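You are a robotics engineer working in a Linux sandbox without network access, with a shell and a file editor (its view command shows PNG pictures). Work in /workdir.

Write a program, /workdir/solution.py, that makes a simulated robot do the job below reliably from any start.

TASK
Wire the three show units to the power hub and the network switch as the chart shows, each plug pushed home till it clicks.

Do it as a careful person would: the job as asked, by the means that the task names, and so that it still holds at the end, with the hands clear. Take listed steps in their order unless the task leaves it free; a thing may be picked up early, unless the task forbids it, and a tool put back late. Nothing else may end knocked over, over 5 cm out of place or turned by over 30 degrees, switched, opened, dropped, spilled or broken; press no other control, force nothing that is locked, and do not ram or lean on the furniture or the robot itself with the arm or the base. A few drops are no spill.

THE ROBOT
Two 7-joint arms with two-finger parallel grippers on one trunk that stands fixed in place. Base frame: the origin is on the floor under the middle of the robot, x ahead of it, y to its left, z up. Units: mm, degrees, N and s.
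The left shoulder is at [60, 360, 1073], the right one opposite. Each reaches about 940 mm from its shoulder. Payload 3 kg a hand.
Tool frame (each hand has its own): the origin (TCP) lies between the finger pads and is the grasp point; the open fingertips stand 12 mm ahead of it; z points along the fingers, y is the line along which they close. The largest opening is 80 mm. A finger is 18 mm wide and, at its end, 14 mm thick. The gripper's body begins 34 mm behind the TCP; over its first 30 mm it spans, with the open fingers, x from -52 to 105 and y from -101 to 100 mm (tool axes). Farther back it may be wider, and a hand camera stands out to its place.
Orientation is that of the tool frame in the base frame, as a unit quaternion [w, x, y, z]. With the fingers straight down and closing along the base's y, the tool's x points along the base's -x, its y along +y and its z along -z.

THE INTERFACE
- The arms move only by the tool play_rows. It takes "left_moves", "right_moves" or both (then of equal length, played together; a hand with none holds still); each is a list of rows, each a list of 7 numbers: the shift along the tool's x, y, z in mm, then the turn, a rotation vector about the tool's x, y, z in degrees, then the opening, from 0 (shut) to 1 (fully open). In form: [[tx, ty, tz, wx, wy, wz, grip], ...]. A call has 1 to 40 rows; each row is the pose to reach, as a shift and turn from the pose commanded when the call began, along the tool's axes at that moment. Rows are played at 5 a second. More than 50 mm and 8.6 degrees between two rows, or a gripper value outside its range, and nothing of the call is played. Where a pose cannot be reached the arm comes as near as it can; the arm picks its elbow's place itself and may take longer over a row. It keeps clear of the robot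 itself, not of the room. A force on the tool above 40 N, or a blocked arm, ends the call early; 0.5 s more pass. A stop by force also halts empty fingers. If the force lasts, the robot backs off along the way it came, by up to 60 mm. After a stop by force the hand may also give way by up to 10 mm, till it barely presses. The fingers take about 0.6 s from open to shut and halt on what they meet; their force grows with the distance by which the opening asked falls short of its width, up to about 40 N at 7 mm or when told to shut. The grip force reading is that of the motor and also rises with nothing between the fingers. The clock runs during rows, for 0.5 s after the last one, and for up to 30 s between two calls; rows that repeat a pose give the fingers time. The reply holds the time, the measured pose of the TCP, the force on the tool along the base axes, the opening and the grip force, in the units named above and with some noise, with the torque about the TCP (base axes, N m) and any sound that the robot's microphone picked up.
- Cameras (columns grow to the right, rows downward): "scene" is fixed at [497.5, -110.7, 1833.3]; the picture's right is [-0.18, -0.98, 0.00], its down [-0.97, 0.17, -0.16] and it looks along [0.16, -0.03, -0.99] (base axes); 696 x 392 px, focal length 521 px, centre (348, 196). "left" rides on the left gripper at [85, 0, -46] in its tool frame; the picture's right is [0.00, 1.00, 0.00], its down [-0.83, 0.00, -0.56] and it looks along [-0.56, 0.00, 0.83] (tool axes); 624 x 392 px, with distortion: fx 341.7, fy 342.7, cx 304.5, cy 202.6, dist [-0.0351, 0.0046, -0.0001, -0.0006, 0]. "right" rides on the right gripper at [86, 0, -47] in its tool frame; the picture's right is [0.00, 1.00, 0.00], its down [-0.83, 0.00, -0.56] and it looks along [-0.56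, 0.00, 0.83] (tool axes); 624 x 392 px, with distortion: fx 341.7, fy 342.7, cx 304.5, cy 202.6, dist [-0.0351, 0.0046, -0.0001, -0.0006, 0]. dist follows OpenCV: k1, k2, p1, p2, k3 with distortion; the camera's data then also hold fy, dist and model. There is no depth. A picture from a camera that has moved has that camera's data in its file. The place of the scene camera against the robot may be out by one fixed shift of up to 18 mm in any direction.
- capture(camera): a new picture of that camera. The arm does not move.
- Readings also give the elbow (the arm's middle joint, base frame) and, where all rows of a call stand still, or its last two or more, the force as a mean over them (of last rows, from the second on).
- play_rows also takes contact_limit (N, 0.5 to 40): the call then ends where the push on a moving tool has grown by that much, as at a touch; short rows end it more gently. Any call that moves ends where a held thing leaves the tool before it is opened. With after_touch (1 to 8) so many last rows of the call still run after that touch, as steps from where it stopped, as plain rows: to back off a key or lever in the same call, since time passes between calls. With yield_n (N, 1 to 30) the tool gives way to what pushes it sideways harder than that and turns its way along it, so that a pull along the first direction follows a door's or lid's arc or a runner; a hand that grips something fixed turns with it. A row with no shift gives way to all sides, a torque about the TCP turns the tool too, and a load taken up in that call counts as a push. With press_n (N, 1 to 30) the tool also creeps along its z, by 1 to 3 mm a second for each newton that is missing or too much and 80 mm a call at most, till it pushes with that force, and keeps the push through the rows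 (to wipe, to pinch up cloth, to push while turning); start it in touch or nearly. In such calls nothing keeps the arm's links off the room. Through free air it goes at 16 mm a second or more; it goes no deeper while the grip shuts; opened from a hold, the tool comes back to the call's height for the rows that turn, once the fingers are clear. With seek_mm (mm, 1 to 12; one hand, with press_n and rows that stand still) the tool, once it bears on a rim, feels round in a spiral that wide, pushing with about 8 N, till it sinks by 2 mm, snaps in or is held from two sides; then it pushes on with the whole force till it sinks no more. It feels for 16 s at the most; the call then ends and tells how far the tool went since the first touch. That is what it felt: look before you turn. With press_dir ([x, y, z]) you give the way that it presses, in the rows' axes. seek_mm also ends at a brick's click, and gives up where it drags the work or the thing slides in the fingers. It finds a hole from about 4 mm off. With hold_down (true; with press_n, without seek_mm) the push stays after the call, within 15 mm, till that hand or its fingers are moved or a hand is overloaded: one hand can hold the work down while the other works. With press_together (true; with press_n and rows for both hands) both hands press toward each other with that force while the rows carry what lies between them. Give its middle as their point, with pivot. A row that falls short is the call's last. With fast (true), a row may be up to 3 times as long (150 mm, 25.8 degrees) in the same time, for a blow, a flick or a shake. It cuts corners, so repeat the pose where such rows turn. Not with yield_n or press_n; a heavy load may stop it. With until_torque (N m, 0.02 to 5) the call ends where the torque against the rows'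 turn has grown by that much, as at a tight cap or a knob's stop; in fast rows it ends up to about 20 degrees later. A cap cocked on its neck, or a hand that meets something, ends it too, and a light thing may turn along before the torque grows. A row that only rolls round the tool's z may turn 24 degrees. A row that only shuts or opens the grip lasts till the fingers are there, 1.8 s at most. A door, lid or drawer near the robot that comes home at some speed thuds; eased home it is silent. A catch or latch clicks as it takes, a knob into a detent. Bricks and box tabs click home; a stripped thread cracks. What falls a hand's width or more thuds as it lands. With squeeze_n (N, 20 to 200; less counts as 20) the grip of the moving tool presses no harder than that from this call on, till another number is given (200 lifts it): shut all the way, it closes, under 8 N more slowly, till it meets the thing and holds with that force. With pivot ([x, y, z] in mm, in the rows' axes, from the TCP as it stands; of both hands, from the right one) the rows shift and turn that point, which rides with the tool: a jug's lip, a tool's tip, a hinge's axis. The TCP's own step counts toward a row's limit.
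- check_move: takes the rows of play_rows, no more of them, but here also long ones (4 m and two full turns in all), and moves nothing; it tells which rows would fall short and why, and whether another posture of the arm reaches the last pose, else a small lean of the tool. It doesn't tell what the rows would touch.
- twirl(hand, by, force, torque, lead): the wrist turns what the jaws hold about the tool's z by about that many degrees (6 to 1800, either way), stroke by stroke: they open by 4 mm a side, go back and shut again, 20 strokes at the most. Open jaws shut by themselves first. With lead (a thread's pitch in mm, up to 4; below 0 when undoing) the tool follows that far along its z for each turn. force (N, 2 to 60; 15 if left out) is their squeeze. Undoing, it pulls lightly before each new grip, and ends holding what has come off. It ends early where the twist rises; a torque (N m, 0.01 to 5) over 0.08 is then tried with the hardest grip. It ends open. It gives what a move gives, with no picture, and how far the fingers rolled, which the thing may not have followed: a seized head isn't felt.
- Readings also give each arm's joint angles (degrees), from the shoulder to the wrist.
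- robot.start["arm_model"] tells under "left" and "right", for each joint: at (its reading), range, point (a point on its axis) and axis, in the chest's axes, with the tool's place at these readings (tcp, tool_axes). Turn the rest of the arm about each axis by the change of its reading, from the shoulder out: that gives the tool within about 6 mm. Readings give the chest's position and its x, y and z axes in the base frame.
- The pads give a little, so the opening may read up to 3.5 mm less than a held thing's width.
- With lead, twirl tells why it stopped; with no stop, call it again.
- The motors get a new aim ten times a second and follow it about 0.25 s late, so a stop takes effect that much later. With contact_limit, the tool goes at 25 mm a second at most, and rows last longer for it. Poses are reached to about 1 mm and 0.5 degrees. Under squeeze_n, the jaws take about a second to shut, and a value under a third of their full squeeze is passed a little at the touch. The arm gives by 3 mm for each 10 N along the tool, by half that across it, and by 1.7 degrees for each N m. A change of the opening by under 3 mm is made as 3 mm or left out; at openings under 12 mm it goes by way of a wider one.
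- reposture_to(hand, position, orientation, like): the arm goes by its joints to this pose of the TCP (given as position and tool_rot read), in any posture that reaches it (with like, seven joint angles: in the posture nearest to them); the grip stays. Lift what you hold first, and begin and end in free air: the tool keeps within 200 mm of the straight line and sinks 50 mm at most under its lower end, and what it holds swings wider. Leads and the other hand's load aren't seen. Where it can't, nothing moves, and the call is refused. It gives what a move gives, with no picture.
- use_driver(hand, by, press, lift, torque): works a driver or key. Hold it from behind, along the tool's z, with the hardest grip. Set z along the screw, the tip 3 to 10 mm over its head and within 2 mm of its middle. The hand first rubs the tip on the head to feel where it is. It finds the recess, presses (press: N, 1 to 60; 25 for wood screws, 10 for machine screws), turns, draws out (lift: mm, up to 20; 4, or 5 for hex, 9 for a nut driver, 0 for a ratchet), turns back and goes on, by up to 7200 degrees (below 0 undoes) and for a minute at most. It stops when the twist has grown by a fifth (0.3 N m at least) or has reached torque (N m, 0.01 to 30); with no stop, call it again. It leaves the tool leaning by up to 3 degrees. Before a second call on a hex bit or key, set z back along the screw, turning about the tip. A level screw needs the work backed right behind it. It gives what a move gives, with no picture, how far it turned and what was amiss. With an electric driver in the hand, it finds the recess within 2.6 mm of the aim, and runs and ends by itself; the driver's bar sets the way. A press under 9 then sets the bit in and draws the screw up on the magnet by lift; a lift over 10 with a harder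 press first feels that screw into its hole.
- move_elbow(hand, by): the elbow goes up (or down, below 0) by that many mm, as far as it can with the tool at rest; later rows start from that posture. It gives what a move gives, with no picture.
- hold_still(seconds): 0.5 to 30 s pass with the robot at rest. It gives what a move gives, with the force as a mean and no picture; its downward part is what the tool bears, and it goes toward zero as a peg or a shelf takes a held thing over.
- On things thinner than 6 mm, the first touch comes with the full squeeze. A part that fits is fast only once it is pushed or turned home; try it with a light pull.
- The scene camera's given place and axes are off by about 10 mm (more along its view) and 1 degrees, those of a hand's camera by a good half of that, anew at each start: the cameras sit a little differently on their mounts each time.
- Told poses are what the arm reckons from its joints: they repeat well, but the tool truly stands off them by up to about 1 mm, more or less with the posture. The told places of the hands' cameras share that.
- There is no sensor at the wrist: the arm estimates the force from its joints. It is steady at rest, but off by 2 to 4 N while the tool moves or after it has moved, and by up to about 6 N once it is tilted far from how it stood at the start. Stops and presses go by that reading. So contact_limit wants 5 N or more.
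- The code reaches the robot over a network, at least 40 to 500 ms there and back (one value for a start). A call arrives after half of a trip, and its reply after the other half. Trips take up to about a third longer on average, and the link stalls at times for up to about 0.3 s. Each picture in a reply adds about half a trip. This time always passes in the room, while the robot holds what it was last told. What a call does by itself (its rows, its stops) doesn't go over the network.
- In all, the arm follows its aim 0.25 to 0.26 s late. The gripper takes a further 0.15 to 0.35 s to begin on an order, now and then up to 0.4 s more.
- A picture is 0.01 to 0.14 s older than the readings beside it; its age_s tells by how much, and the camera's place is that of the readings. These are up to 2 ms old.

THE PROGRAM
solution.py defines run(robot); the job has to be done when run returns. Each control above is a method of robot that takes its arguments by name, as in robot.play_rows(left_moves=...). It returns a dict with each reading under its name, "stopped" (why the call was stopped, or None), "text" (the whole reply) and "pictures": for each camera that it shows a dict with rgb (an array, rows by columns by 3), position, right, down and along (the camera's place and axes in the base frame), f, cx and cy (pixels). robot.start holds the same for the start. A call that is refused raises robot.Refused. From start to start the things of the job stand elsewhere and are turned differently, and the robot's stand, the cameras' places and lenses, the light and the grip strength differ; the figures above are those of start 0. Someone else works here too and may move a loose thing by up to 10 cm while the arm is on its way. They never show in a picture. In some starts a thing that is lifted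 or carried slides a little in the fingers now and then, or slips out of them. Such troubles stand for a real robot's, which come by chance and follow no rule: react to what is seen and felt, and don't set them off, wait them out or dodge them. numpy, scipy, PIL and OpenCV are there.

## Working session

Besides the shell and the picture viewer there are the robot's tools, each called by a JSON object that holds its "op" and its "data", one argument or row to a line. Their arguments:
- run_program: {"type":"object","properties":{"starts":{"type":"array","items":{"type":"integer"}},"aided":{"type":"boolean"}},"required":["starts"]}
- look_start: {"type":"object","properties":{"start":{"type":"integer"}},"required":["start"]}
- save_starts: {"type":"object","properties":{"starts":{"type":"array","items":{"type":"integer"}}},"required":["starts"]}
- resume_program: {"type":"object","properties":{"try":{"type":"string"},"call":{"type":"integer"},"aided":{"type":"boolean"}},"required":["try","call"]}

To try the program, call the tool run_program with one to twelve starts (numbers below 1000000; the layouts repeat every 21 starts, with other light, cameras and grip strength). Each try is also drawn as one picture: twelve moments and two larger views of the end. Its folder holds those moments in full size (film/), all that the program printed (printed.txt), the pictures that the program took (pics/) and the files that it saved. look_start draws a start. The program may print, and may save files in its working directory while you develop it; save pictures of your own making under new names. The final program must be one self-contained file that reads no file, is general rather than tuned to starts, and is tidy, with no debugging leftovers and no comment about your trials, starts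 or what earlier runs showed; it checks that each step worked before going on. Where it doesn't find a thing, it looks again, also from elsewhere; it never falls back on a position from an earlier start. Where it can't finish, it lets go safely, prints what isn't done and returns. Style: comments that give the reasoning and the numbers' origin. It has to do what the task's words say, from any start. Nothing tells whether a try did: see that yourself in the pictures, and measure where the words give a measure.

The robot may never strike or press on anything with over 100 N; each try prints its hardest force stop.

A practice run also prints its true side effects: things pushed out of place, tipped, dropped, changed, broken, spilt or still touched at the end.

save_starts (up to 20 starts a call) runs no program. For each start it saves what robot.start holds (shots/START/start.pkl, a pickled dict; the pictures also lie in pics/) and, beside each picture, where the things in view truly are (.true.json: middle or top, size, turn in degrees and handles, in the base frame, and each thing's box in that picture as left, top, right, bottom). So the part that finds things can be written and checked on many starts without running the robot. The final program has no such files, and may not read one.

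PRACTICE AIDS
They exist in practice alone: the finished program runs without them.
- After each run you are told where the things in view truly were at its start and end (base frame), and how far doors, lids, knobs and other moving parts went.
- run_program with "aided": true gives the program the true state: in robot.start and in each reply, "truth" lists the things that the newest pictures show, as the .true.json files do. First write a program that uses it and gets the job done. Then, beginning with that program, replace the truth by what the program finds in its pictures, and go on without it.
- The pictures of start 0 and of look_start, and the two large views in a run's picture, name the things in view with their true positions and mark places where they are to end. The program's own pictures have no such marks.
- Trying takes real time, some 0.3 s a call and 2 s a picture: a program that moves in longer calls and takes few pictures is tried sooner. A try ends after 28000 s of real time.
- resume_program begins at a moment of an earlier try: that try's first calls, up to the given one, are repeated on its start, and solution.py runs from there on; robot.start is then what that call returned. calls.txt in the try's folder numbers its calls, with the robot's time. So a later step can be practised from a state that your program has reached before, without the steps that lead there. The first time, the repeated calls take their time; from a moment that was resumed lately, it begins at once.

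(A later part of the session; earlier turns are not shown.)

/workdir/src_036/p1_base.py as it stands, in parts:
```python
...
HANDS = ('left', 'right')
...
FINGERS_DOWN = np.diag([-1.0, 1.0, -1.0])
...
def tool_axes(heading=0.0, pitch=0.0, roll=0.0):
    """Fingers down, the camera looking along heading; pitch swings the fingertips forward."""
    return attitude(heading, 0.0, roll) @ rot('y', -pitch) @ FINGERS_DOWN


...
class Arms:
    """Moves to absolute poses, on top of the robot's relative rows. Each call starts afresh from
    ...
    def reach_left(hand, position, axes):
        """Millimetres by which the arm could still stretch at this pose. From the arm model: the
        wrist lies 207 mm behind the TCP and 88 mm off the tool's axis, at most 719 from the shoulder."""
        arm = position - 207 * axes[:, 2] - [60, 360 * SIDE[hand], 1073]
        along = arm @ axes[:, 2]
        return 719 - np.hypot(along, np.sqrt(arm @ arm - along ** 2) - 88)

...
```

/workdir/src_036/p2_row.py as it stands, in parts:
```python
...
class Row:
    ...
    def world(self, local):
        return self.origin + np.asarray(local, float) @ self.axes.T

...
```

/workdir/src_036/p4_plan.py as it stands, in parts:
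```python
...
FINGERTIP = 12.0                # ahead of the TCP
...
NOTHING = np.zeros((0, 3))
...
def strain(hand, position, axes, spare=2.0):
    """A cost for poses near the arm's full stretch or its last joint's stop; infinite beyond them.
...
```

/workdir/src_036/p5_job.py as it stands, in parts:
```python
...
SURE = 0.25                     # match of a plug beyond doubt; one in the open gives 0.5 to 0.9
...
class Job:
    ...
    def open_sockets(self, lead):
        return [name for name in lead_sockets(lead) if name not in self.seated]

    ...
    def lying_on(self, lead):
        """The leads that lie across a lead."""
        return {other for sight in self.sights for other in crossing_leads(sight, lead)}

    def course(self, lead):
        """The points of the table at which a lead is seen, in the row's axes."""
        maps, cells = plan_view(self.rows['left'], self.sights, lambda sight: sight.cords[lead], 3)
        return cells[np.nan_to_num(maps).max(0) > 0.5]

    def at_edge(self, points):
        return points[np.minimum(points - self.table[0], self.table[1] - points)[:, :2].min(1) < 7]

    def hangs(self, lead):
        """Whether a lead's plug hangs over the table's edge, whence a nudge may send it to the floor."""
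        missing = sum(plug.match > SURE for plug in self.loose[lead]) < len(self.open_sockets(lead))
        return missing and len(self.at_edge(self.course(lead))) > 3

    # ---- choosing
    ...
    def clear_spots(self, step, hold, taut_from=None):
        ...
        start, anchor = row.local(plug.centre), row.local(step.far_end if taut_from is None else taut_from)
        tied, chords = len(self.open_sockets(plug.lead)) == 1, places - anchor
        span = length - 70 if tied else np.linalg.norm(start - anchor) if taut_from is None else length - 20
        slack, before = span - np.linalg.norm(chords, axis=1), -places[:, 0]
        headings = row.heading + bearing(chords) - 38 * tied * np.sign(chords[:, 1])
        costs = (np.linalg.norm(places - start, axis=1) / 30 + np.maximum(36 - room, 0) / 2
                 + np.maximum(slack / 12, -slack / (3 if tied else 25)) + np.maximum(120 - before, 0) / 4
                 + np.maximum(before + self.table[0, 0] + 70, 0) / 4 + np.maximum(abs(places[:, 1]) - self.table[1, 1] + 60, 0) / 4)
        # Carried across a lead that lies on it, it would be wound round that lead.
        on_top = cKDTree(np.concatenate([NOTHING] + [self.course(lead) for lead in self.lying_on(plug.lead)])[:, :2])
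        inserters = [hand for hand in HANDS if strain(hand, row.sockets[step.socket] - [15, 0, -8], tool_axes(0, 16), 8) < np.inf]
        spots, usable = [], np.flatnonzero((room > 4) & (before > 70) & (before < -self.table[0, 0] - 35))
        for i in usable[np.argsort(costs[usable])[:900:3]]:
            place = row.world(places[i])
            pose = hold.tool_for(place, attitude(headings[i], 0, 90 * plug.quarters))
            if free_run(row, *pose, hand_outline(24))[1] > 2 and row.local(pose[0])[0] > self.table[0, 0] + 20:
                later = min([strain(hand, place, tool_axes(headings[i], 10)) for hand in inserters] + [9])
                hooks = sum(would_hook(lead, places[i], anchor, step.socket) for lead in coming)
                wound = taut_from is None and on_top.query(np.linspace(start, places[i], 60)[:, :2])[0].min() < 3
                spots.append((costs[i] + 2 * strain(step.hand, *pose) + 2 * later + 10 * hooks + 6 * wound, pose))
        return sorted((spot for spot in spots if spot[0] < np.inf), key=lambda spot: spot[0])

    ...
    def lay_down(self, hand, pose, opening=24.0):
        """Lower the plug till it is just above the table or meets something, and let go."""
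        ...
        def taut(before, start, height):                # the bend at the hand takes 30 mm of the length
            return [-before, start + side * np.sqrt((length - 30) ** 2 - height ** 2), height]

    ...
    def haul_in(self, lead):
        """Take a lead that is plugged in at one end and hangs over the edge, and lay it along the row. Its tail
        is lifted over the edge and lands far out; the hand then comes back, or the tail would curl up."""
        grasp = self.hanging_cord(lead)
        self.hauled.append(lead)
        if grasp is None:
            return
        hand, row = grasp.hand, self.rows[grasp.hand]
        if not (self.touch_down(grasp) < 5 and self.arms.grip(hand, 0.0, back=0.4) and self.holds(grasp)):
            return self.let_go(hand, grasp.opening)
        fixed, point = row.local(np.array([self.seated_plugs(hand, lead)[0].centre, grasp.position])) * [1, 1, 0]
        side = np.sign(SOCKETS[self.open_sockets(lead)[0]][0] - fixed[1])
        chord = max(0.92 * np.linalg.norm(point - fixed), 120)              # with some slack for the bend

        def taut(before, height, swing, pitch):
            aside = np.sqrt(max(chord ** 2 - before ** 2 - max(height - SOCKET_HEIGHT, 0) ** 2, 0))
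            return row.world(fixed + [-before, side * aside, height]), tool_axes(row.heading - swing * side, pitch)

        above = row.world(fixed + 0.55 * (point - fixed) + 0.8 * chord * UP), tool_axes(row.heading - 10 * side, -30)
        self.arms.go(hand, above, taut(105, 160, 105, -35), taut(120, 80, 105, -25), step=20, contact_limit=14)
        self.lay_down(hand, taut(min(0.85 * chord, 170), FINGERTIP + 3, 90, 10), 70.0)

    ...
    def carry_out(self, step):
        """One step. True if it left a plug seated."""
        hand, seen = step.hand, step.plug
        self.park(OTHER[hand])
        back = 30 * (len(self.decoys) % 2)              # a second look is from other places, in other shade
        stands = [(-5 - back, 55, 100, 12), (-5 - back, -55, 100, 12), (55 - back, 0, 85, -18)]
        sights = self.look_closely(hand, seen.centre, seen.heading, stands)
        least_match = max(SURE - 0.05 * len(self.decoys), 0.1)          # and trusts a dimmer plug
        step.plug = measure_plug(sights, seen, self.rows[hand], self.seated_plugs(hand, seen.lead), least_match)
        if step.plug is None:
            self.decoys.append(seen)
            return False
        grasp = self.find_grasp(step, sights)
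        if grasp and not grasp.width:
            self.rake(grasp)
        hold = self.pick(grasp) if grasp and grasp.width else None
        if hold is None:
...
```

```bash
cd /workdir && cat src/p1_base.py src/p4_plan.py
```

```text
"""Wire three show units to a power hub and a network switch, as the chart shows.

The program finds the row of sockets and calibrates both hand cameras on it. Then, plug by plug,
it surveys the table, measures the chosen plug from three close views, picks it up and pushes it
home till the click is heard. A plug that lies badly is first turned over or laid on a clear spot.
At the end every socket is looked at once more. Units: mm, degrees, N.
"""
from dataclasses import dataclass
from functools import partial
from itertools import combinations, product

import cv2
import numpy as np
from scipy.optimize import least_squares, minimize
from scipy.spatial import cKDTree
from scipy.spatial.transform import Rotation

# ------------------------------------------------------------------------------------ the job
# The five boxes are screwed down in one row. All sizes in this block were measured in calibrated
# close-up pictures or by touch. Per socket: its offset to the left of the row's middle, and the
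# lead that the wiring chart gives it.
SOCKETS = {
    'hub 5 V': (330, 'black'), 'hub 12 V': (290, 'red'), 'hub 19 V': (250, 'white'),
    'server power': (164, 'red'), 'server network': (116, 'yellow'),
    'node power': (24, 'white'), 'node network': (-24, 'green'),
    'miner power': (-116, 'black'), 'miner network': (-164, 'blue'),
    'switch 1': (-250, 'yellow'), 'switch 2': (-290, 'green'), 'switch 3': (-330, 'blue'),
}
POWER, NETWORK = ('red', 'white', 'black'), ('yellow', 'green', 'blue')
LEADS = POWER + NETWORK
SOCKET_HEIGHT = 34.0
# Solids of the row: offset to the left, half width, from and to behind the faces, height.
BOXES = [(290, 65, 0, 72, 67), (140, 52, 0, 72, 67), (0, 52, 0, 82, 67), (-140, 52, 0, 72, 67),
         (-290, 65, 0, 62, 67), (-140, 24, 20, 68, 80)]                # the last is the miner's fan
TAB_HALF_WIDTH, TAB_LENGTH, TAB_HEIGHT = 11, 22, 5                     # screw tab before each box

# ---------------------------------------------------------------------------------- the robot
HANDS = ('left', 'right')
SIDE = {'left': 1, 'right': -1}
OTHER = {'left': 'right', 'right': 'left'}
FULL_OPENING = 80.0
FINGERS_DOWN = np.diag([-1.0, 1.0, -1.0])
UP = np.array([0.0, 0.0, 1.0])


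def rot(axis, angle):
    i, j = {'x': (1, 2), 'y': (2, 0), 'z': (0, 1)}[axis]
    matrix, cos, sin = np.eye(3), np.cos(np.radians(angle)), np.sin(np.radians(angle))
    matrix[i, i], matrix[i, j], matrix[j, i], matrix[j, j] = cos, -sin, sin, cos
    return matrix


def turn(vector):
    return Rotation.from_rotvec(vector, degrees=True).as_matrix()


def turn_vector(matrix):
    return Rotation.from_matrix(matrix).as_rotvec(degrees=True)


def attitude(heading, tilt=0.0, roll=0.0):
    """Axes (ahead, left, up) of a thing that points along heading, its nose raised by tilt."""
    return rot('z', heading) @ rot('y', -tilt) @ rot('x', roll)


def tool_axes(heading=0.0, pitch=0.0, roll=0.0):
    """Fingers down, the camera looking along heading; pitch swings the fingertips forward."""
    return attitude(heading, 0.0, roll) @ rot('y', -pitch) @ FINGERS_DOWN


def wrap(angle):
    return (angle + 180.0) % 360.0 - 180.0


def bearing(vector):
    return np.degrees(np.arctan2(vector[..., 1], vector[..., 0]))


def grid(*axes):
    return np.stack(np.meshgrid(*axes, indexing='ij'), -1).reshape(-1, len(axes)).astype(float)


class GiveUp(Exception):
    """The job cannot be carried on."""


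class View:
    """A hand camera's picture. fix holds the shift and turn that correct the camera's told pose."""

    def __init__(self, shot, fix):
        self.shot, self.rgb = shot, shot['rgb']
        told = Rotation.from_matrix(np.array([shot['right'], shot['down'], shot['along']]).T).as_matrix()
        self.origin = shot['position'] + told @ fix[:3]
        self.axes = told @ turn(fix[3:])

    def project(self, points):
        """Pixels (column, row) of base-frame points; far outside the picture if behind the lens."""
        local = (points - self.origin) @ self.axes
        depth = np.maximum(local[..., 2], 1e-3)
        x, y = local[..., 0] / depth, local[..., 1] / depth
        k1, k2, p1, p2 = self.shot.get('dist', np.zeros(5))[:4]
        r2 = np.minimum(x * x + y * y, 3.0)            # the lens model only holds inside the picture
        gain = 1 + r2 * (k1 + r2 * k2)
        column = self.shot['cx'] + self.shot['f'] * (x * gain + 2 * p1 * x * y + p2 * (r2 + 2 * x * x))
        row = self.shot['cy'] + self.shot.get('fy', self.shot['f']) * (y * gain + p1 * (r2 + 2 * y * y) + 2 * p2 * x * y)
        return np.where(local[..., 2:] > 5, np.clip(np.stack([column, row], -1), -1e4, 1e4), -1e4)

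    def shows(self, points):
        pixels = self.project(points)
        return np.all((pixels >= 0) & (pixels <= np.array(self.rgb.shape[1::-1]) - 1), axis=-1)

    def sample(self, image, points):
        """The image's values at a 2-D array of points; zero outside the picture."""
        return cv2.remap(image, self.project(points).astype(np.float32), None, cv2.INTER_LINEAR)


class Arms:
    """Moves to absolute poses, on top of the robot's relative rows. Each call starts afresh from
    the measured pose, so errors do not add up; a long move ends within a few mm, a short one within 1."""

    def __init__(self, robot):
        self.robot, self.reading = robot, robot.start
        self.opening = {hand: min(self.gap(hand), FULL_OPENING) for hand in HANDS}
        self.camera_fix = {hand: np.zeros(6) for hand in HANDS}
        self.clicks = self.pops = 0             # heard so far: plugs going home, plugs coming out

    def pose(self, hand):
        w, x, y, z = self.reading[hand + '_tool_rot']
        return np.array(self.reading[hand + '_position'], float), Rotation.from_quat([x, y, z, w]).as_matrix()

    def gap(self, hand):
        return self.reading[hand + '_finger_gap']

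    def call(self, control, **arguments):
        """Any control of the robot. Each reply may tell of sounds."""
        reply = getattr(self.robot, control)(**arguments)
        heard = ' '.join(line for line in reply['text'].splitlines() if line.startswith('heard'))
        self.clicks += heard.count('snap')
        self.pops += heard.count('pop')
        return reply

    def look(self, hand):
        view = View(self.call('capture', camera=hand)['pictures'][hand], self.camera_fix[hand])
        view.hand, view.tool, view.gap = hand, self.pose(hand), self.gap(hand)
        return view

    @staticmethod
    def split(hand, axes):
        """Heading and lean of a tool. The heading is unwrapped to the range of that arm's last
        joint (some 120 degrees outward, 210 inward), so that no path winds it past its stop."""
        x, y, z, w = Rotation.from_matrix(axes @ FINGERS_DOWN).as_quat()
        heading = wrap(np.degrees(2 * np.arctan2(z, w)) + 35 * SIDE[hand]) - 35 * SIDE[hand]
        return heading, turn_vector(rot('z', -heading) @ axes @ FINGERS_DOWN)

    @staticmethod
    def reach_left(hand, position, axes):
        """Millimetres by which the arm could still stretch at this pose. From the arm model: the
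        wrist lies 207 mm behind the TCP and 88 mm off the tool's axis, at most 719 from the shoulder."""
        arm = position - 207 * axes[:, 2] - [60, 360 * SIDE[hand], 1073]
        along = arm @ axes[:, 2]
        return 719 - np.hypot(along, np.sqrt(arm @ arm - along ** 2) - 88)

    def path(self, hand, poses, step, angle_step=6.5):
        """Poses at most step mm and angle_step degrees apart, from the present one through poses."""
        path, (start, start_axes) = [], self.pose(hand)
        for end, end_axes in poses:
            (h0, lean0), (h1, lean1) = self.split(hand, start_axes), self.split(hand, end_axes)
            angle = np.hypot(h1 - h0, np.linalg.norm(lean1 - lean0))
            count = int(np.ceil(max(np.linalg.norm(end - start) / step, angle / angle_step, 1e-3)))
            for t in np.arange(1, count + 1) / count:
                axes = rot('z', h0 + t * (h1 - h0)) @ turn(lean0 + t * (lean1 - lean0)) @ FINGERS_DOWN
                path.append((start + t * (end - start), axes))
            start, start_axes = end, end_axes
        return path

    def rows(self, hand, path):
        """Rows for a path. A turn past half a circle keeps its sense, so that rows stay close."""
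        origin, frame = self.pose(hand)
        rows, last = [], np.zeros(3)
        for position, axes in path:
            vector = turn_vector(frame.T @ axes)
            if np.linalg.norm(vector - last) > 180:
                vector *= 1 - 360 / np.linalg.norm(vector)
            rows.append([*(frame.T @ (position - origin)), *vector, self.opening[hand] / FULL_OPENING])
            last = vector
        return np.array(rows).tolist()

    def send(self, control, **arguments):
        """One call that moves. True unless it was stopped or refused."""
        try:
            self.reading = self.call(control, **arguments)
        except self.robot.Refused:
            return False
        return not self.reading['stopped']

    def play(self, paths, **options):
        """Play the paths of one or both hands together. True if nothing stopped them."""
        length = max(map(len, paths.values()))
        paths = {hand: path + path[-1:] * (length - len(path)) for hand, path in paths.items()}
        per_call = 26                                           # so many rows turn by under half a circle
        for first in range(0, length, per_call):
            moves = {hand + '_moves': self.rows(hand, path[first:first + per_call]) for hand, path in paths.items()}
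            if not self.send('play_rows', **moves, **options):
                return False
        return True

    def is_at(self, hand, pose, tolerance=8.0):
        position, axes = self.pose(hand)
        return max(np.linalg.norm(position - pose[0]), np.linalg.norm(turn_vector(axes.T @ pose[1]))) < tolerance

    def go(self, hand, *poses, step=40.0, opening=None, **options):
        """Move through poses, and rest for one row so that the arm settles. True if it arrived."""
        if opening is not None:
            self.opening[hand] = opening
        path = self.path(hand, poses, step)
        return self.play({hand: path + path[-1:]}, **options) and self.is_at(hand, poses[-1])

    def travel(self, poses):
        """Take empty hands, opened, to poses over the table. With the upper arm upright, its first and
        third joints share an axis and can wind against each other up to their stops. An arm that is
        wound, or held back, is therefore brought there in the posture it had at the start."""
        self.opening.update(dict.fromkeys(poses, FULL_OPENING))
        paths = {hand: self.path(hand, [pose], 47.0) for hand, pose in poses.items()}
        self.play({hand: path + path[-1:] for hand, path in paths.items()})
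        for hand, (position, axes) in poses.items():
            wound = abs(self.reading[hand + '_joint angles'][2]) > 90
            if wound or not self.is_at(hand, (position, axes), 20.0):
                self.send('reposture_to', hand=hand, position=position.tolist(), like=self.robot.start[hand + '_joint angles'],
                          orientation=np.roll(Rotation.from_matrix(axes).as_quat(), 1).tolist())

    def grip(self, hand, opening, back=0.0):
        """Set the fingers' opening, after drawing back along them. Any load is taken off first, or
        the fingers would scrape; the arm gives by 0.3 mm a newton along them and half that across."""
        force = self.pose(hand)[1].T @ self.reading[hand + '_wrist_force']
        shift = np.sign(force) * np.maximum(abs(force) - 4, 0) * [0.15, 0.15, 0.3] - [0, 0, back]
        rows = [[*shift.tolist(), 0, 0, 0, gap / FULL_OPENING] for gap in (self.opening[hand], opening, opening)]
        self.opening[hand] = opening
        return self.send('play_rows', **{hand + '_moves': rows})

    def can_reach(self, hand, *poses):
        rows = self.rows(hand, self.path(hand, poses, 150.0, 30.0))
        try:
            return 'fall short' not in self.call('check_move', **{hand + '_moves': rows})['text']
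        except self.robot.Refused:
            return False


# ----------------------------------------------------------------------------- planning a grasp
FINGERTIP = 12.0                # ahead of the TCP
CARRY_HEIGHT = 85.0             # of the TCP: hand, camera and plug then pass over the boxes
NOTHING = np.zeros((0, 3))
CORD = 4.4                      # thickness of a cord (3.8 for power, 4.7 for network)


def hand_outline(gap):
    """Points of a hand that can meet the table or a box, in tool axes: the tapering fingers, the
    rail they run on, the body above it, a block at its front and the camera at its back."""
    fingers = [grid([-9, 9], [-out, -gap / 2, gap / 2, out], [z])
               for z, out in zip(np.linspace(FINGERTIP, -34, 6), np.linspace(14, 26, 6) + gap / 2)]
    return np.concatenate(fingers + [grid([-24, 24], np.linspace(-101, 101, 81), [-34.5]),
                                     grid([-33, 33], np.linspace(-101, 101, 21), [-42]),
                                     grid([-52], [-25, 0, 25], [-45]), grid([70, 88, 105], [-17, 17], [-34])])


def free_run(row, position, axes, outline, boxes=solids(1.5)):
    """How far a hand can go on along its fingers: till it meets the table or a screw tab, and till it
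    meets a box. Below 0, it is too deep already."""
    points, way = row.local(position + outline @ axes.T), axes[:, 2] @ row.axes + 1e-9
    crossings = (boxes[:, :, None] - points) / way
    enter, leave = crossings.min(1).max(-1), crossings.max(1).min(-1)
    runs = np.where(enter < leave, enter, np.inf).min(1)
    return min(runs[len(BOXES):].min(), np.min(points[:, 2] / -way[2])), runs[:len(BOXES)].min()


def run_onto(tops, position, axes, opening):
    """How far the fingertips can go on till they stand on one of these points."""
    x, y, z = ((tops - position) @ axes).T
    return z[(abs(x) < 10.5) & (abs(y) < opening / 2 + 15.5)].min(initial=99) - FINGERTIP


def strain(hand, position, axes, spare=2.0):
    """A cost for poses near the arm's full stretch or its last joint's stop; infinite beyond them.
    A swing of the elbow takes that joint's place for some 35 degrees."""
    azimuth = bearing(position - [60, 360 * SIDE[hand], 0])
    outward = SIDE[hand] * (Arms.split(hand, axes)[0] - azimuth)
    reach, excess = Arms.reach_left(hand, position, axes) - spare, max(outward - 115, -200 - outward, 0)
    return np.inf if reach < 0 or excess > 35 else max(20 - reach, 0) / 8 + excess / 8


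@dataclass
class Hold:
    """How a plug sits in a hand: its middle and its axes, in tool axes."""
    centre: np.ndarray
    axes: np.ndarray

    def tool_for(self, centre, axes):
        tool = axes @ self.axes.T
        return centre - tool @ self.centre, tool


def hold_of(plug, position, axes):
    """The hold after a tool at this pose has shut. The pads centre the plug and turn its nearest
    faces flat to them; its place and slope along the pads stay as they were."""
    ahead = axes.T @ plug.axes[:, 0]
    upright = FINGERS_DOWN @ rot('y', np.degrees(np.arctan2(ahead[2], -ahead[0])))
    return Hold(axes.T @ (plug.centre - position) * [1, 0, 1], upright @ rot('x', 90 * plug.quarters))


def at_socket(row, socket, hold, tip_before, above=0.0, lean=np.eye(3)):
    """The tool's pose when the held plug's tip is tip_before mm before its socket."""
    axes, tip = row.axes @ lean, row.sockets[socket] - tip_before * row.axes[:, 0] + above * UP
    return hold.tool_for(tip - Plug(SOCKETS[socket][1], None, 0).tip * axes[:, 0], axes)


@dataclass
class Grasp:
    hand: str
    plug: Plug                  # as it will lie to the hand; taken by its cord, it comes out straight
    position: np.ndarray
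    axes: np.ndarray
    width: float                # of what is gripped
    opening: float
    depth: float                # by which the fingertips pass its axis
    direct: bool                # good enough to push the plug home with
    cost: float

    def back(self, distance):
        return self.position - distance * self.axes[:, 2], self.axes


def plan_grasps(row, hand, plug, socket, along, cords=NOTHING, plugs=NOTHING):
    """Ways for a hand to take a plug, along mm ahead of its middle. The hand may lean about the plug
    to clear the boxes, and its fingers may stand on other cords, but not on other plugs; both cost
    depth. A round plug holds while the pads reach to its axis, a square one with less."""
    if along < -25:
        width, height, firm, least, rolls = CORD, CORD, np.inf, 1.0, (0, 4, 8)
    elif plug.lead in POWER:
        width, height, firm, least, rolls = 10.2, 10.2, 0.6, 0.3, (0, 4, 8, 11)
    else:
        width, height = (11.5, 14.0) if plug.quarters % 2 else (14.0, 11.5)
        firm, least, rolls = -1.0, -3.0, (0, 4, 8, 11, 14, 16)
    outline, point, grasps = hand_outline(width), plug.centre + along * plug.axes[:, 0], []
    pressed = cords * [1, 1, 0] + (row.table + CORD) * UP
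    for pitch, side in product((10, 16, 22, 4, 0, -8, -16), (1, -1)):
        for roll in side * np.array(rolls)[side < 0:]:
            slant = abs(roll - plug.roll + 90 * plug.quarters) if width > 11 else 0.0
            axes = attitude(plug.heading, plug.tilt, roll) @ rot('y', -pitch) @ FINGERS_DOWN
            level = point - FINGERTIP * axes[:, 2]                  # the fingertips at the plug's axis
            opening = max(width * np.cos(np.radians(slant)) + height * np.sin(np.radians(slant)) + 6.5, 13.0)
            depth, box_run = free_run(row, level, axes, outline)
            unhindered = min(depth, 5.0)
            depth = min(unhindered, run_onto(np.concatenate([pressed, plugs]), level, axes, opening))
            # Other cords between the jaws would be caught too, unless they pass under a plug's body.
            x, y, _ = abs((cords - level) @ axes).T
            raised = cords[:, 2] - max(row.table + 6.5, point[2])
            caught = np.sum((x < 11) & (y < opening / 2) & ((raised > 0) | (width == CORD))) > 3
            bent = np.sort(np.append(raised[(x < 11) & (y < opening / 2 + 15)], [0] * 4))[-4]
            if depth < least or box_run < depth + 1 or slant > 29 or caught:
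                continue
            position = level + depth * axes[:, 2]
            cost = (strain(hand, position, axes) + 0.5 * max(3.5 - depth, 0) + 0.15 * max(slant - 14, 0) + 0.15 * bent
                    + 0.04 * abs(pitch - 10) + 0.04 * abs(roll) + 0.04 * abs(along + 3))
            home = np.inf
            if depth >= firm and -8 < along < -2 and pitch > 0 and not plug.quarters:
                home = strain(hand, *at_socket(row, socket, hold_of(plug, position, axes), -10), spare=14)
            if cost < np.inf:
                grasps.append(Grasp(hand, plug, position, axes, width, opening, depth, home < np.inf, cost + min(home, 10)))
            if depth == unhindered and slant <= 14:                 # leaning further gains nothing
                break
    return grasps


def plan_rakes(row, hand, plug, pieces, plugs):
    """Ways to set the shut fingers down between a lead and the boxes, near its plug, to draw it away
    from them. The hand faces the boxes, and its lean lets the fingertips get close to them. Where
    there is no room behind the lead, they bear on its top, which moves it less far. There is no raking
    in the front half of the table, whence it would sweep other leads over the edge."""
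    half = 5.1 if plug.lead in POWER else 7.0
    points = [(4, plug.centre - 4 * plug.axes[:, 0], half)] + [(distance, piece.centre, CORD / 2) for distance, piece in pieces]
    outline, rakes = hand_outline(0), []
    for (distance, point, half), pitch, short in product(points, (15, 19), (0, 3, 6, 9, 12)):
        axes = tool_axes(row.heading, pitch)
        slant = abs(row.axes[:, 1] @ plug.axes[:, 1] / (row.axes[:, 1] @ plug.axes[:, 0] + 1e-9))
        edge = point + (half + 2 + min(14 * slant, 14) - short) * row.axes[:, 0]
        edge[2] = row.table + 1 if short < 3 else point[2] + half - 1
        position = edge - axes @ [9, 0, FINGERTIP]
        table_run, box_run = free_run(row, position, axes, outline)
        cost = strain(hand, position, axes) + distance / 25 + short + (pitch - 15) / 8
        if min(box_run, table_run + 2, run_onto(plugs, position, axes, 8), row.local(position)[0] + 135) > 0 and cost < np.inf:
            rakes.append(Grasp(hand, plug, position, axes, 0.0, 0.0, -short, False, cost))
    return rakes


def nearer_hand(place):
    return 'left' if place[1] > 0 else 'right'


def lead_sockets(lead):
    """A lead's two sockets, the left one first."""
    return [name for name, (_, colour) in SOCKETS.items() if colour == lead]


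def lead_length(lead):
    """From plug to plug; as measured, 145 mm more than lies between its sockets and 355 at least."""
    left, right = (SOCKETS[name][0] for name in lead_sockets(lead))
    return max(left - right + 145.0, 355.0)


def final_loop(lead):
    """Where a lead will lie when both its plugs are in, in the row's axes: it leaves them 30 mm before
    the boxes and bows out like half an ellipse, which is about 2.15 times its half axes' diagonal long."""
    left, right = (SOCKETS[name][0] for name in lead_sockets(lead))
    half_span, angles = (left - right) / 2, np.linspace(0, np.pi, 80)
    depth = np.sqrt(((lead_length(lead) - 55) / 2.15) ** 2 - half_span ** 2)
    return np.stack([-30 - depth * np.sin(angles) ** 0.8, (left + right) / 2 + half_span * np.cos(angles)], -1)


def would_cross(lead, start, end):
    """Whether a finished lead would lie on the straight line between two places, in the row's axes."""
    return cKDTree(final_loop(lead)).query(np.linspace(start[:2], end[:2], 120))[0].min() < 8


def would_hook(lead, place, far, socket):
    """Whether a finished lead would lie on the cord from place to far, and that plug then be carried
    over it to its socket. The two leads would be hooked round each other, which pulls them taut
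    unless they have to cross anyway."""
    left, right = (SOCKETS[name][0] for name in lead_sockets(lead))
    must_cross = sum(right < SOCKETS[name][0] < left for name in lead_sockets(SOCKETS[socket][1])) == 1
    return not must_cross and would_cross(lead, place, far) and would_cross(lead, place, [-30, SOCKETS[socket][0]])
```

```bash
cd /workdir && cat dev/debug.py; cat build.sh; cat dev/mkexp.py; cat dev/t32.py; cat dev/replay.py; ls /tmp/body*.py; cat /tmp/body175.py /tmp/body.py
```

```text
# ======== development harness (not part of the final program)
import pickle as _pickle, sys as _sys, time as _time, builtins as _builtins
_LOG = open('log.txt', 'w'); _VIEWS = []; _N = [0]; _T = [0.0]; _T0 = _time.time()
def print(*a, **k): _builtins.print('## [%d t=%.0f]' % (_N[0], _T[0]), *a, file=_LOG, flush=True)
class _Spy:
    def __init__(s, r): s._r = r; s.start = r.start; s.Refused = r.Refused
    def __getattr__(s, name):
        def call(**k):
            _N[0] += 1
            fr = _sys._getframe(1); names = []
            while fr is not None and len(names) < 10: names.append(fr.f_code.co_name); fr = fr.f_back
            who = [f for f in names if f not in ('call', 'go', 'play', 'grip', 'look', 'travel', 'send', 'can_reach', '_spy_look', 'wrapped', '<dictcomp>', '<listcomp>', '<genexpr>')][:1]
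            r = getattr(s._r, name)(**k); _T[0] = r.get('t', _T[0]); s.truth = r.get('truth')
            if name == 'capture':
                _builtins.print(_N[0], 'pic', k['camera'], who[0], file=_LOG, flush=True)
            else:
                hs = [h for h in HANDS if h + '_moves' in k] or [k.get('hand', 'left')]; h = hs[0]
                ex = [l[:150] if 'as much as was asked' not in l else 'touch' for l in r['text'].split('\n') if not l.startswith(('left_', 'right_', 'chest', 't:')) and 'joints allow' not in l]
                o = {a: b for a, b in k.items() if 'moves' not in a and a not in ('press_dir', 'pivot')}
                if name == 'check_move': _builtins.print(_N[0], 'check', h, ex, file=_LOG, flush=True)
                else: _builtins.print(_N[0], who[0] if who else '', '+'.join(hs), o or '', 't', r['t'], r[h + '_position'], 'F', r[h + '_wrist_force'], 'gap', r[h + '_finger_gap'], ex or '', *['J' + g[0] + ','.join('%.0f' % r[g + '_joint angles'][i] for i in (0, 1, 2, 4, 6)) for g in hs or [h]], file=_LOG, flush=True)
            return r
        return call
_look = Arms.look
def _spy_look(self, hand):
    v = _look(self, hand); v.n = _N[0]
    _VIEWS.append(dict(n=_N[0], hand=hand, shot={k: x for k, x in v.shot.items() if k != 'rgb'}, fix=self.camera_fix[hand].copy(), tool=v.tool, gap=v.gap,
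                       who=_sys._getframe(1).f_code.co_name, truth=self.robot.truth, tag=getattr(self, 'tag', None)))
    return v
Arms.look = _spy_look
_ROWS = {}; _calibrate = calibrate
def calibrate(arms, hand, middle):
    r = _calibrate(arms, hand, middle); _ROWS[hand] = (r.origin + [0, 0, SOCKET_HEIGHT], r.heading); print('row', hand, r.origin.round(1), round(r.heading, 2), arms.camera_fix[hand].round(2)); return r
np.set_printoptions(precision=1, suppress=True)
def _f(x): return '[' + ' '.join('%.1f' % v for v in x) + ']'
Plug.__repr__ = lambda p: '%s%s h%.0f t%.1f r%.0f m%.2f' % (p.lead, _f(p.centre), p.heading, p.tilt, p.roll, p.match)
def _lean(axes):
    h = Arms.split('left', axes)[0]; z = attitude(h).T @ axes[:, 2]; return 'h%.0f p%.0f r%.0f' % (wrap(h), np.degrees(np.arctan2(z[0], -z[2])), np.degrees(np.arcsin(z[1])))
Grasp.__repr__ = lambda g: '%s %s %s w%.1f q%.1f %s c%.1f' % (g.hand, _f(g.position), _lean(g.axes), g.width, g.depth, 'DIRECT' if g.direct else 'move' if g.width else 'rake', g.cost)
Step.__repr__ = lambda s: '%s %r -> %s%s c%.1f' % (s.hand, s.plug, s.socket, ' DRAG' * s.drag + ' ASIDE' * s.aside, s.cost)
def _logged(owner, name, label):
    fn = getattr(owner, name) if owner else globals()[name]
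    def wrapped(*a, **k):
        r = fn(*a, **k); print(label, r); return r
    if owner: setattr(owner, name, wrapped)
    else: globals()[name] = wrapped
_logged(Job, 'choose', 'step'); _logged(None, 'measure_plug', 'measured'); _logged(Job, 'find_grasp', 'grasp')
_inspect = Job.inspect; _JOB = []
def _spy_inspect(self):
    before = set(self.seated); proud = _inspect(self); _JOB[:] = [self]
    print('inspected', {k: round(float(x), 1) for k, x in proud.items()})
    for name in before - set(proud): print('unseated', name)
    return proud
Job.inspect = _spy_inspect
_run = run
def run(robot):
    spy = _Spy(robot)
    try:
        _run(spy)
        if _JOB: _JOB[0].picture_table(LOOKOUTS[0])
    finally:
        _pickle.dump(dict(views=_VIEWS, rows=_ROWS, extra=globals().get('_EXTRA')), open('log.pkl', 'wb'))
        print('END real %.0f cpu %.0f' % (_time.time() - _T0, _time.process_time()))
#!/bin/sh
cd /workdir && cat src/p*.py dev/debug.py $1 > solution.py && python3 -m py_compile solution.py
"""python3 dev/mkexp.py RUN body.py : solution.py = src + harness + a run() that restores the job's calibration."""
import sys,pickle,subprocess; sys.path[:0]=['/workdir','/workdir/dev']
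from data import *
P=prod(); run=sys.argv[1]; views,rows,_=load(P,run); d=pickle.load(open(f'/workdir/runs/{run}/log.pkl','rb'))
table=P.measure_table([v for v in views if v.who in('<listcomp>','picture_table')][:4],rows['left'])
fix={v['hand']:v['fix'].tolist() for v in d['views']}
src=f'''
def _run(robot):
    job = Job(robot); job.table = np.array({table.tolist()})
    job.rows = {{h: Row(np.array(r[0]), r[1]) for h, r in {({h:(r[0].tolist(),float(r[1])) for h,r in d['rows'].items()})}.items()}}
    _ROWS.update({{h: (r.origin + [0, 0, SOCKET_HEIGHT], r.heading) for h, r in job.rows.items()}})
    job.arms.camera_fix = {{h: np.array(f) for h, f in {fix}.items()}}
'''+''.join('    '+l for l in open(sys.argv[2]))
open('/tmp/exp.py','w').write(src); subprocess.run(['/workdir/build.sh','/tmp/exp.py'])
"""Old and new best lay-down spots drawn on the plan."""
from replay import *
import importlib.util, subprocess
from tools_mont import mont
ims=[];lab=[]
for a in sys.argv[1:]:
    run,n=a.split(':'); J,st=job_at(run,int(n)); row=J.rows[st.hand]
    L=open(f'/workdir/runs/{run}/log.txt').read(); seg=L[L.index(f'## [{n} '):]; seg=seg[:seg.index('] step',30)]
    m=re.search(r'measured \w+\[(.*?)\] h(\S+) t(\S+) r(\S+)',seg); plug=P.Plug(st.plug.lead,np.array(m[1].split(),float),*map(float,m.groups()[1:]))
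    old=np.array(re.findall(r'(?:lay_down|turn_over) .*? t [\d.]+ \[(.*?)\] F',seg)[-1 if 'lay_down' in seg else 0].split(','),float)
    far=[e[2] for e in J.ends_of(plug.lead) if e[1]==st.socket][0]
    step=P.Step(0,st.hand,plug,st.socket,far,False,'ASIDE' in seg.split('\n')[0])
    hold=P.hold_of(plug,plug.centre+[0,0,8],P.tool_axes(plug.heading,10)); spots=J.clear_spots(step,hold)
    O=[s.view for s in J.sights[:4]]; k=1.5
    xs=np.arange(10,-280,-k); ys=np.arange(550,-550,-k); cells=P.grid(xs,ys,[3]).reshape(len(xs),len(ys),3); pts=row.world(cells)
    best=np.argmin([np.where(v.shows(pts),np.linalg.norm(pts-v.origin,axis=-1),1e5) for v in O],axis=0)
    im=np.choose(best[...,None],[v.sample(v.rgb,pts) for v in O])[...,::-1].copy()
    px=lambda w:(int((550-row.local(w)[1])/k),int((10-row.local(w)[0])/k))
    cv2.circle(im,px(plug.centre),14,(255,255,255),1); cv2.circle(im,px(old),6,(255,0,255),2)
    c,(p,ax)=spots[0]; cv2.arrowedLine(im,px(p+25*ax[:,0]),px(p-25*ax[:,0]),(255,255,0),2)
    ims.append(im); lab.append(a[4:]+' c%.1f'%c+' A'*step.aside)
mont(ims,2,'/workdir/v/a.png',1,lab)
"""Rebuild a Job at one of a run's steps from its stored pictures."""
import sys,re; sys.path[:0]=['/workdir','/workdir/dev']
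from data import *
np.set_printoptions(precision=1,suppress=True)
P=prod(); P.print=lambda *a:None
def _f(x): return '[' + ' '.join('%.1f' % v for v in x) + ']'
P.Plug.__repr__ = lambda p: '%s%s h%.0f t%.1f r%.0f m%.2f' % (p.lead, _f(p.centre), p.heading, p.tilt, p.roll, p.match)
def _lean(axes):
    h = P.Arms.split('left', axes)[0]; z = P.attitude(h).T @ axes[:, 2]; return 'h%.0f p%.0f r%.0f' % (P.wrap(h), np.degrees(np.arctan2(z[0], -z[2])), np.degrees(np.arcsin(z[1])))
P.Grasp.__repr__ = lambda g: '%s %s %s w%.1f q%.1f %s c%.1f' % (g.hand, _f(g.position), _lean(g.axes), g.width, g.depth, 'DIRECT' if g.direct else 'move' if g.width else 'rake', g.cost)
P.Step.__repr__ = lambda s: '%s %r -> %s%s c%.1f' % (s.hand, s.plug, s.socket, ' DRAG' * s.drag + ' ASIDE' * s.aside, s.cost)
_cache={}
def steps_of(run):
    out=[]; seated=set(); cur=None
    for l in open(f'/workdir/runs/{run}/log.txt'):
        m=re.match(r'## \[(\d+) t=\d+\] step (\w+) (\w+)\[(.*?)\] h(\S+) .*?-> (.*?)( DRAG)?( ASIDE)? c',l)
        if m:
            cur=dict(n=int(m[1]),hand=m[2],lead=m[3],centre=np.array(m[4].split(),float),heading=float(m[5]),socket=m[6],drag=bool(m[7]),seated=set(seated)); out.append(cur)
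        elif cur and (' press ' in l or 'push_home' in l) and 'heard: snap' in l: seated.add(cur['socket'])
        elif l.startswith('##') and 'unseated' in l: seated.discard(l.split('unseated ')[1].strip())
    return out
class FakeArms:
    def can_reach(s,*a): return True
def job_at(run,n):
    if run not in _cache: _cache.clear(); _cache[run]=load(P,run)
    views,rows,_=_cache[run]
    S=steps_of(run); st=next(s for s in S if s['n']>=n); n=st['n']; nxt=min([s['n'] for s in S if s['n']>n]+[1e9])
    J=P.Job.__new__(P.Job); arms=P.Arms; P.Arms=lambda r:FakeArms(); P.Job.__init__(J,None); P.Arms=arms
    J.rows=rows; J.seated=set(st['seated'])
    first=[v for v in views if v.who in('<listcomp>','picture_table')][:4]; J.table=P.measure_table(first,rows['left'])
    O=[]
    for v in reversed([v for v in views if v.n<=n]):
        if v.who not in('<listcomp>','picture_table'): break
        O.insert(0,v)
    batches=[O[i:i+4] for i in range(0,len(O),4)]
    def picture_table(k):
        b=batches.pop(0) if batches else []
        return [P.Sight(v,rows[v.hand],J.table) for v in b]
    J.picture_table=picture_table
    close=[v for v in views if n<v.n<nxt and v.who=='look_closely']
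    def look_closely(hand,centre,heading,stands):
        r=[P.Sight(v,rows[v.hand],J.table) for v in close[:len(stands)]]; del close[:len(stands)]; return r
    J.look_closely=look_closely; J.close=close
    J.survey(P.LOOKOUTS[:2])
    plug=P.Plug(st['lead'],st['centre'],st['heading'])
    return J,P.Step(0,st['hand'],plug,st['socket'],None,st['drag'])
def draw(sight,pts,col,im=None):
    im=sight.view.rgb[...,::-1].copy() if im is None else im
    for p in sight.view.project(np.asarray(pts).reshape(-1,3)): cv2.circle(im,(int(p[0]),int(p[1])),1,col,-1)
    return im
/tmp/body.py
/tmp/body175.py
/tmp/body175b.py
/tmp/body191.py
global MAX_STEPS
MAX_STEPS = 3
job.find_sockets = lambda: None
job.clicked = {'switch 2'}; job.seated = {'switch 2'}; job.set_aside = {'miner network'}
try: job.wire()
except GiveUp as e: print(e)
job.survey(LOOKOUTS[:1]); job.choose()
global MAX_STEPS
arms = job.arms; t0 = robot.start['t']
job.find_sockets = lambda: None
job.clicked = {'hub 12 V','hub 19 V','server power','node network','node power','switch 2'}
if t0 > 600:
    job.clicked = job.clicked - {'switch 2'} | {'server network'}
job.seated = set(job.clicked)
if t0 < 600:
    if arms.pose('right')[0][2] < 770:
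        job.withdraw('right')
    else:
        job.rake(Grasp('right', None, np.array([710.0, -303.0, 755.7]), tool_axes(0, 15), 0, 0, 0, False, 0))
    MAX_STEPS = 4
else:
    MAX_STEPS = 5
try: job.wire()
except GiveUp as e: print(e)
job.picture_table(LOOKOUTS[0])
```

```bash
cd /workdir && python3 - <<'E'
import re
p='src/p1_base.py'; s=open(p).read()
s=s.replace("np.sqrt(arm @ arm - along ** 2) - 88)","np.sqrt(np.sum(arm ** 2, -1) - along ** 2) - 88)")
open(p,'w').write(s)
p='src/p5_job.py'; s=open(p).read()
old='''        """Whether a lead's plug hangs over the table's edge, whence a nudge may send it to the floor."""
        missing = sum(plug.match > SURE for plug in self.loose[lead]) < len(self.open_sockets(lead))
        return missing and len(self.at_edge(self.course(lead))) > 3
'''
new='''        """Whether a lead's plug hangs over the table's edge, whence a nudge may send it to the floor. Its
        cord then crosses the edge at one place; a cord that runs along the edge only bows out to it."""
        if sum(plug.match > SURE for plug in self.loose[lead]) == len(self.open_sockets(lead)):
            return False
        crossing = self.at_edge(self.course(lead))
        return len(crossing) > 3 and np.ptp(np.percentile(crossing, [10, 90], axis=0), axis=0).max() < 50
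'''
assert old in s; s=s.replace(old,new)
old='''        # Carried across a lead that lies on it, it would be wound round that lead.
        on_top = cKDTree(np.concatenate([NOTHING] + [self.course(lead) for lead in self.lying_on(plug.lead)])[:, :2])
        inserters = [hand for hand in HANDS if strain(hand, row.sockets[step.socket] - [15, 0, -8], tool_axes(0, 16), 8) < np.inf]
'''
new='''        inserters = [hand for hand in HANDS if strain(hand, row.sockets[step.socket] - [15, 0, -8], tool_axes(0, 16), 8) < np.inf]
        if not (step.drag or step.aside):               # a plug on the wrong side is handed across
            reach = {hand: Arms.reach_left(hand, row.world(places), FINGERS_DOWN) for hand in HANDS}
            shared = np.minimum(reach[step.hand], np.max([reach[hand] for hand in inserters or HANDS], axis=0))
            costs += np.maximum(20 - shared, 0) / 4
        # Carried across a lead that lies on it, it would be wound round that lead.
        on_top = cKDTree(np.concatenate([NOTHING] + [self.course(lead) for lead in self.lying_on(plug.lead)])[:, :2])
'''
assert old in s; s=s.replace(old,new)
old='''        self.lay_down(hand, taut(min(0.85 * chord, 170), FINGERTIP + 3, 90, 10), 70.0)'''
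new='''        self.lay_down(hand, taut(min(0.85 * chord, 170), FINGERTIP + 25, 90, 10), 70.0)'''
assert old in s; s=s.replace(old,new)
old='''        least_match = max(SURE - 0.05 * len(self.decoys), 0.1)          # and trusts a dimmer plug
'''
new='''        # A cord that lies on another plug can pass for a plug, so a doubtful one has to match better from
        # close by. Each look that finds nothing lowers the bar, as a plug may be half hidden.
        least_match = max(SURE + 0.08 * (seen.match < SURE) - 0.05 * len(self.decoys), 0.1)
'''
assert old in s; s=s.replace(old,new)
open(p,'w').write(s)
E
sed -n 1,200p src/p3_see.py
```

```text
# ------------------------------------------------------------------------------ seeing the leads
# Tints as log(red / green), log(blue / green), less those of the table in the same picture, so
# that a camera's colour cast drops out. White, black and metal share the tint of grey.
TINTS = {'red': (0.96, 0.15), 'yellow': (0.0, -1.15), 'green': (-0.93, -0.35), 'blue': (-0.62, 0.9),
         'grey': (-0.17, 0.23)}
OWN, PALE, METAL = range(3)


def block(xs, half_width, zs):
    return grid(xs, [-half_width, half_width], zs)


def barrel(xs, radii):
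    angles = np.arange(12) * np.pi / 6
    return np.array([[x, r * np.cos(a), r * np.sin(a)] for x, r in zip(xs, radii) for a in angles])


# A plug's convex parts about its middle (x toward the tip, z toward the clip), and their looks.
POWER_PARTS = [(barrel([-22, -12], [2.5, 3.5]), OWN), (barrel([-12, 13], [5.1, 5.1]), OWN),
               (barrel([13, 21.5], [2.75, 2.75]), METAL)]
NETWORK_PARTS = [(barrel([-23.5, -12.5], [3.0, 4.25]), OWN), (block([-12.5, 10.5], 7, [-5.75, 5.75]), OWN),
                 (block([10.5, 23.5], 5.85, [-4, 4]), PALE), (block([-2.5, 10.5], 2.5, [5.75, 7.05]), PALE)]


@dataclass
class Plug:
    lead: str
    centre: np.ndarray
    heading: float
    tilt: float = 0.0
    roll: float = 0.0
    match: float = 0.0

    @property
    def axes(self):
        return attitude(self.heading, self.tilt, self.roll)

    @property
    def quarters(self):
        """Quarter turns about its axis away from clip up."""
        return round(self.roll / 90)

    @property
    def parts(self):
        return POWER_PARTS if self.lead in POWER else NETWORK_PARTS

    @property
    def tip(self):
        return self.parts[2][0][:, 0].max()


def solids(margin=0.0):
    """Low and high corners of the boxes and their screw tabs, in the row's axes."""
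    boxes = [([start, y - half, -50], [end, y + half, top]) for y, half, start, end, top in BOXES]
    tabs = [([-TAB_LENGTH, y - TAB_HALF_WIDTH, -50], [0, y + TAB_HALF_WIDTH, TAB_HEIGHT]) for y, *_ in BOXES[:5]]
    return np.array(boxes + tabs, float) + np.array([-margin, margin])[:, None]


def fill(canvas, pixels, value):
    hull = cv2.convexHull(np.round(pixels * 16).astype(np.int32))
    cv2.fillConvexPoly(canvas, hull, value, cv2.LINE_AA, 4)


def ramp(values, low, high):
    return np.clip((values - low) / (high - low), 0, 1)


class Sight:
    """What each pixel of a view shows: ink[colour] from 0 to 1, cords[colour] (the same, for following
    a cord from afar), bare (the table top), and hidden (boxes, fingers and all beyond the table, where a
    colour proves little)."""

    def __init__(self, view, row, table):
        self.view = view
        self.hidden = self.mask(row, table)
        image = np.log(cv2.GaussianBlur(view.rgb.astype(np.float32), (0, 0), 0.8) + 6)
        tint, light = image[..., ::2] - image[..., 1:2], image.mean(-1)
        tint -= np.median(tint[~self.hidden], axis=0) if not self.hidden.all() else 0
        # The arm's shadow tints and dims the table unevenly, so it is also levelled locally.
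        self.bare = ramp(np.linalg.norm(cv2.GaussianBlur(tint, (0, 0), 1.2), axis=-1), 0.16, 0.08)
        weight = (self.bare * ~self.hidden + 1e-4).astype(np.float32)
        total = cv2.GaussianBlur(weight, (0, 0), 14)
        light -= cv2.GaussianBlur(light * weight, (0, 0), 14) / total
        tint -= cv2.GaussianBlur(tint * (weight[..., None] - 1e-4), (0, 0), 14) / total[..., None]

        def likeness(colour, low, high, tolerance):
            pure = np.array(TINTS[colour], np.float32)
            share = tint @ pure / (pure @ pure)
            off = np.linalg.norm(tint - np.clip(share, 0, 1.4)[..., None] * pure, axis=-1)
            return ramp(share, low, high) * ramp(off, 1.5 * tolerance, tolerance)

        self.ink = {colour: likeness(colour, 0.35, 0.65, 0.3) for colour in TINTS if colour != 'grey'}
        self.ink['blue'] *= ~self.switch
        # From afar the black cord is too thin to keep its tint, but no shadow is as dark a line.
        dark_line = ramp(cv2.morphologyEx(image.max(-1), cv2.MORPH_BLACKHAT, np.ones((11, 11))), 0.45, 0.65)
        dark_line *= ramp(np.max(list(self.ink.values()), axis=0), 0.5, 0.1)
        # In a blurred edge the lighter side sets the tint, hence the lower bar for black. The
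        # blurred edge of a blue lead is grey, too, and is left out.
        plain = (1 - cv2.dilate(self.ink['blue'], np.ones((5, 5)))) * ~self.hidden
        self.ink['white'] = likeness('grey', 0.4, 0.8, 0.13) * ramp(light, -0.2, 0.05) * ~self.hidden
        self.ink['black'] = likeness('grey', 0.15, 0.5, 0.13) * ramp(light, -0.1, -0.35) * plain
        self.metal = likeness('grey', 0.3, 0.7, 0.13) * ~self.hidden
        self.cords = {lead: np.maximum(ink, dark_line * (lead == 'black')) * ~self.hidden for lead, ink in self.ink.items()}

    def evidence(self, lead):
        """Per pixel, from -1 to 1, how well it suits each of a plug's three looks. Another lead
        counts neither way, since it may lie across the plug."""
        own = self.ink[lead]
        pale = np.maximum(self.ink['white'], 0.5 * self.metal)
        other = np.max([ink for colour, ink in self.ink.items() if colour not in (lead, 'white')], axis=0)
        other = np.maximum(other, self.hidden * 0.8) * (1 - own)
        return np.stack([2 * own + np.maximum(other, 0.6 * pale * (1 - own)),
                         2 * pale + other * (1 - pale), 2 * self.metal + other * (1 - self.metal)], -1) - 1

    def mask(self, row, table):
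        view = self.view

        def silhouette(corners, origin, axes):
            points = origin + grid(*np.linspace(*corners, 9).T) @ axes.T
            pixels = view.project(points[(points - view.origin) @ view.axes[:, 2] > 8])
            canvas = np.zeros(view.rgb.shape[:2], np.uint8)
            if len(pixels):
                fill(canvas, pixels, 255)
            return canvas > 127

        boxes = [silhouette(np.maximum(corners, [-99, -999, 0]), row.origin, row.axes) for corners in solids(1.5)]
        fingers = [silhouette([[-12, side * (view.gap / 2 - 2), -35], [12, side * (view.gap / 2 + 24), 14]], *view.tool)
                   for side in (1, -1)]
        self.switch = boxes[4]
        return np.any(boxes + fingers, axis=0) | ~silhouette(table, row.origin, row.axes)


class PlugFit:
    """Compares a drawing of a plug with the sights of one place."""

    def __init__(self, sights, lead, place):
        self.lead, self.sights = lead, [sight for sight in sights if sight.view.shows(place)]
        self.evidence = [sight.evidence(lead).astype(np.float32) for sight in self.sights]
        # Square millimetres per pixel, so that near and far views count alike.
        self.areas = [((place - s.view.origin) @ s.view.axes[:, 2] / s.view.shot['f']) ** 2 for s in self.sights]

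    def score(self, plug, swell=0.0):
        """The evidence within the plug's outline, and the size of that outline. Blur and shade
        make a plug look thicker or thinner; swell (mm) takes that up, or the pose would."""
        axes, parts = plug.axes, plug.parts
        corners = np.concatenate([part for part, _ in parts])
        corners = corners * (1 + swell / np.maximum(np.hypot(corners[:, 1:2], corners[:, 2:]), 2) * [0.15, 1, 1])
        corners = plug.centre + corners @ axes.T
        ends = np.cumsum([0] + [len(part) for part, _ in parts])
        total, size = 0.0, 1e-9
        for sight, evidence, area in zip(self.sights, self.evidence, self.areas):
            pixels = sight.view.project(corners)
            low = np.maximum(pixels.min(0) - 1, 0).astype(int)
            high = np.minimum(pixels.max(0) + 3, evidence.shape[1::-1]).astype(int)
            if np.any(high <= low):
                continue
            eye = (sight.view.origin - plug.centre) @ axes
            order = sorted(range(3), key=lambda i: -abs(parts[i][0][:, 0].mean() - eye[0]))     # far to near
            if len(parts) > 3:
                order = order + [3] if eye[2] > 5.75 else [3] + order
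            canvas = np.zeros((high[1] - low[1], high[0] - low[0], 3), np.uint8)
            for i in order:
                fill(canvas, pixels[ends[i]:ends[i + 1]] - low, [255 * (parts[i][1] == look) for look in range(3)])
            total += area * np.vdot(canvas, evidence[low[1]:high[1], low[0]:high[0]]) / 255
            size += area * sum(cv2.sumElems(canvas)) / 255
        return total, size

    def refine(self, plug, steps, evaluations):
        """Climb from plug; steps are the first trials along x, y, z, heading, tilt, roll (0: fixed)."""
        start, free = np.array([*plug.centre, plug.heading, plug.tilt, plug.roll, -0.4]), np.flatnonzero(steps)

        def pose(x):
            values = start.copy()
            values[free] += x * np.array(steps)[free]
            return Plug(self.lead, values[:3], *values[3:6]), np.clip(values[6], -1.2, 0.6)

        simplex = np.vstack([np.zeros(len(free)), np.eye(len(free))])
        best, swell = pose(minimize(lambda x: -self.score(*pose(x))[0], simplex[0], method='Nelder-Mead',
                                    options=dict(initial_simplex=simplex, maxfev=evaluations, xatol=0.03, fatol=0.3)).x)
        total, size = self.score(best, swell)
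        best.heading, best.roll, best.match = wrap(best.heading), wrap(best.roll), total / size
        return total, best


def measure_plug(sights, guess, row, seated, least_match):
    """The full pose of the loose plug near guess, or None. A plug on top of others stands higher than
    guessed, so the fit also starts from the best point of a coarse search through space."""
    fit = PlugFit(sights, guess.lead, guess.centre)
    if len(fit.sights) < 2:
        return None
    places = guess.centre + grid(np.arange(-24, 25, 3), np.arange(-24, 25, 3), np.arange(-3, 31, 3))
    for other in seated:
        places = places[np.linalg.norm(places - other.centre, axis=1) > 20]
    probes = grid([-9, -4, 1, 6], [-3.5, 3.5], [0]) @ attitude(guess.heading).T
    votes = sum(sight.view.sample(np.ascontiguousarray(evidence[..., OWN]), places[:, None] + probes).mean(1)
                for sight, evidence in zip(fit.sights, fit.evidence))
    best = places[np.argmax(votes - 0.004 * np.linalg.norm(places - guess.centre, axis=1))]
    starts, network = [best] + [guess.centre] * int(np.linalg.norm(best - guess.centre) > 7), guess.lead in NETWORK
    trials = [fit.refine(Plug(guess.lead, start, guess.heading, guess.tilt, roll), [2, 2, 2, 8, 8, 15 * network], 120)
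```

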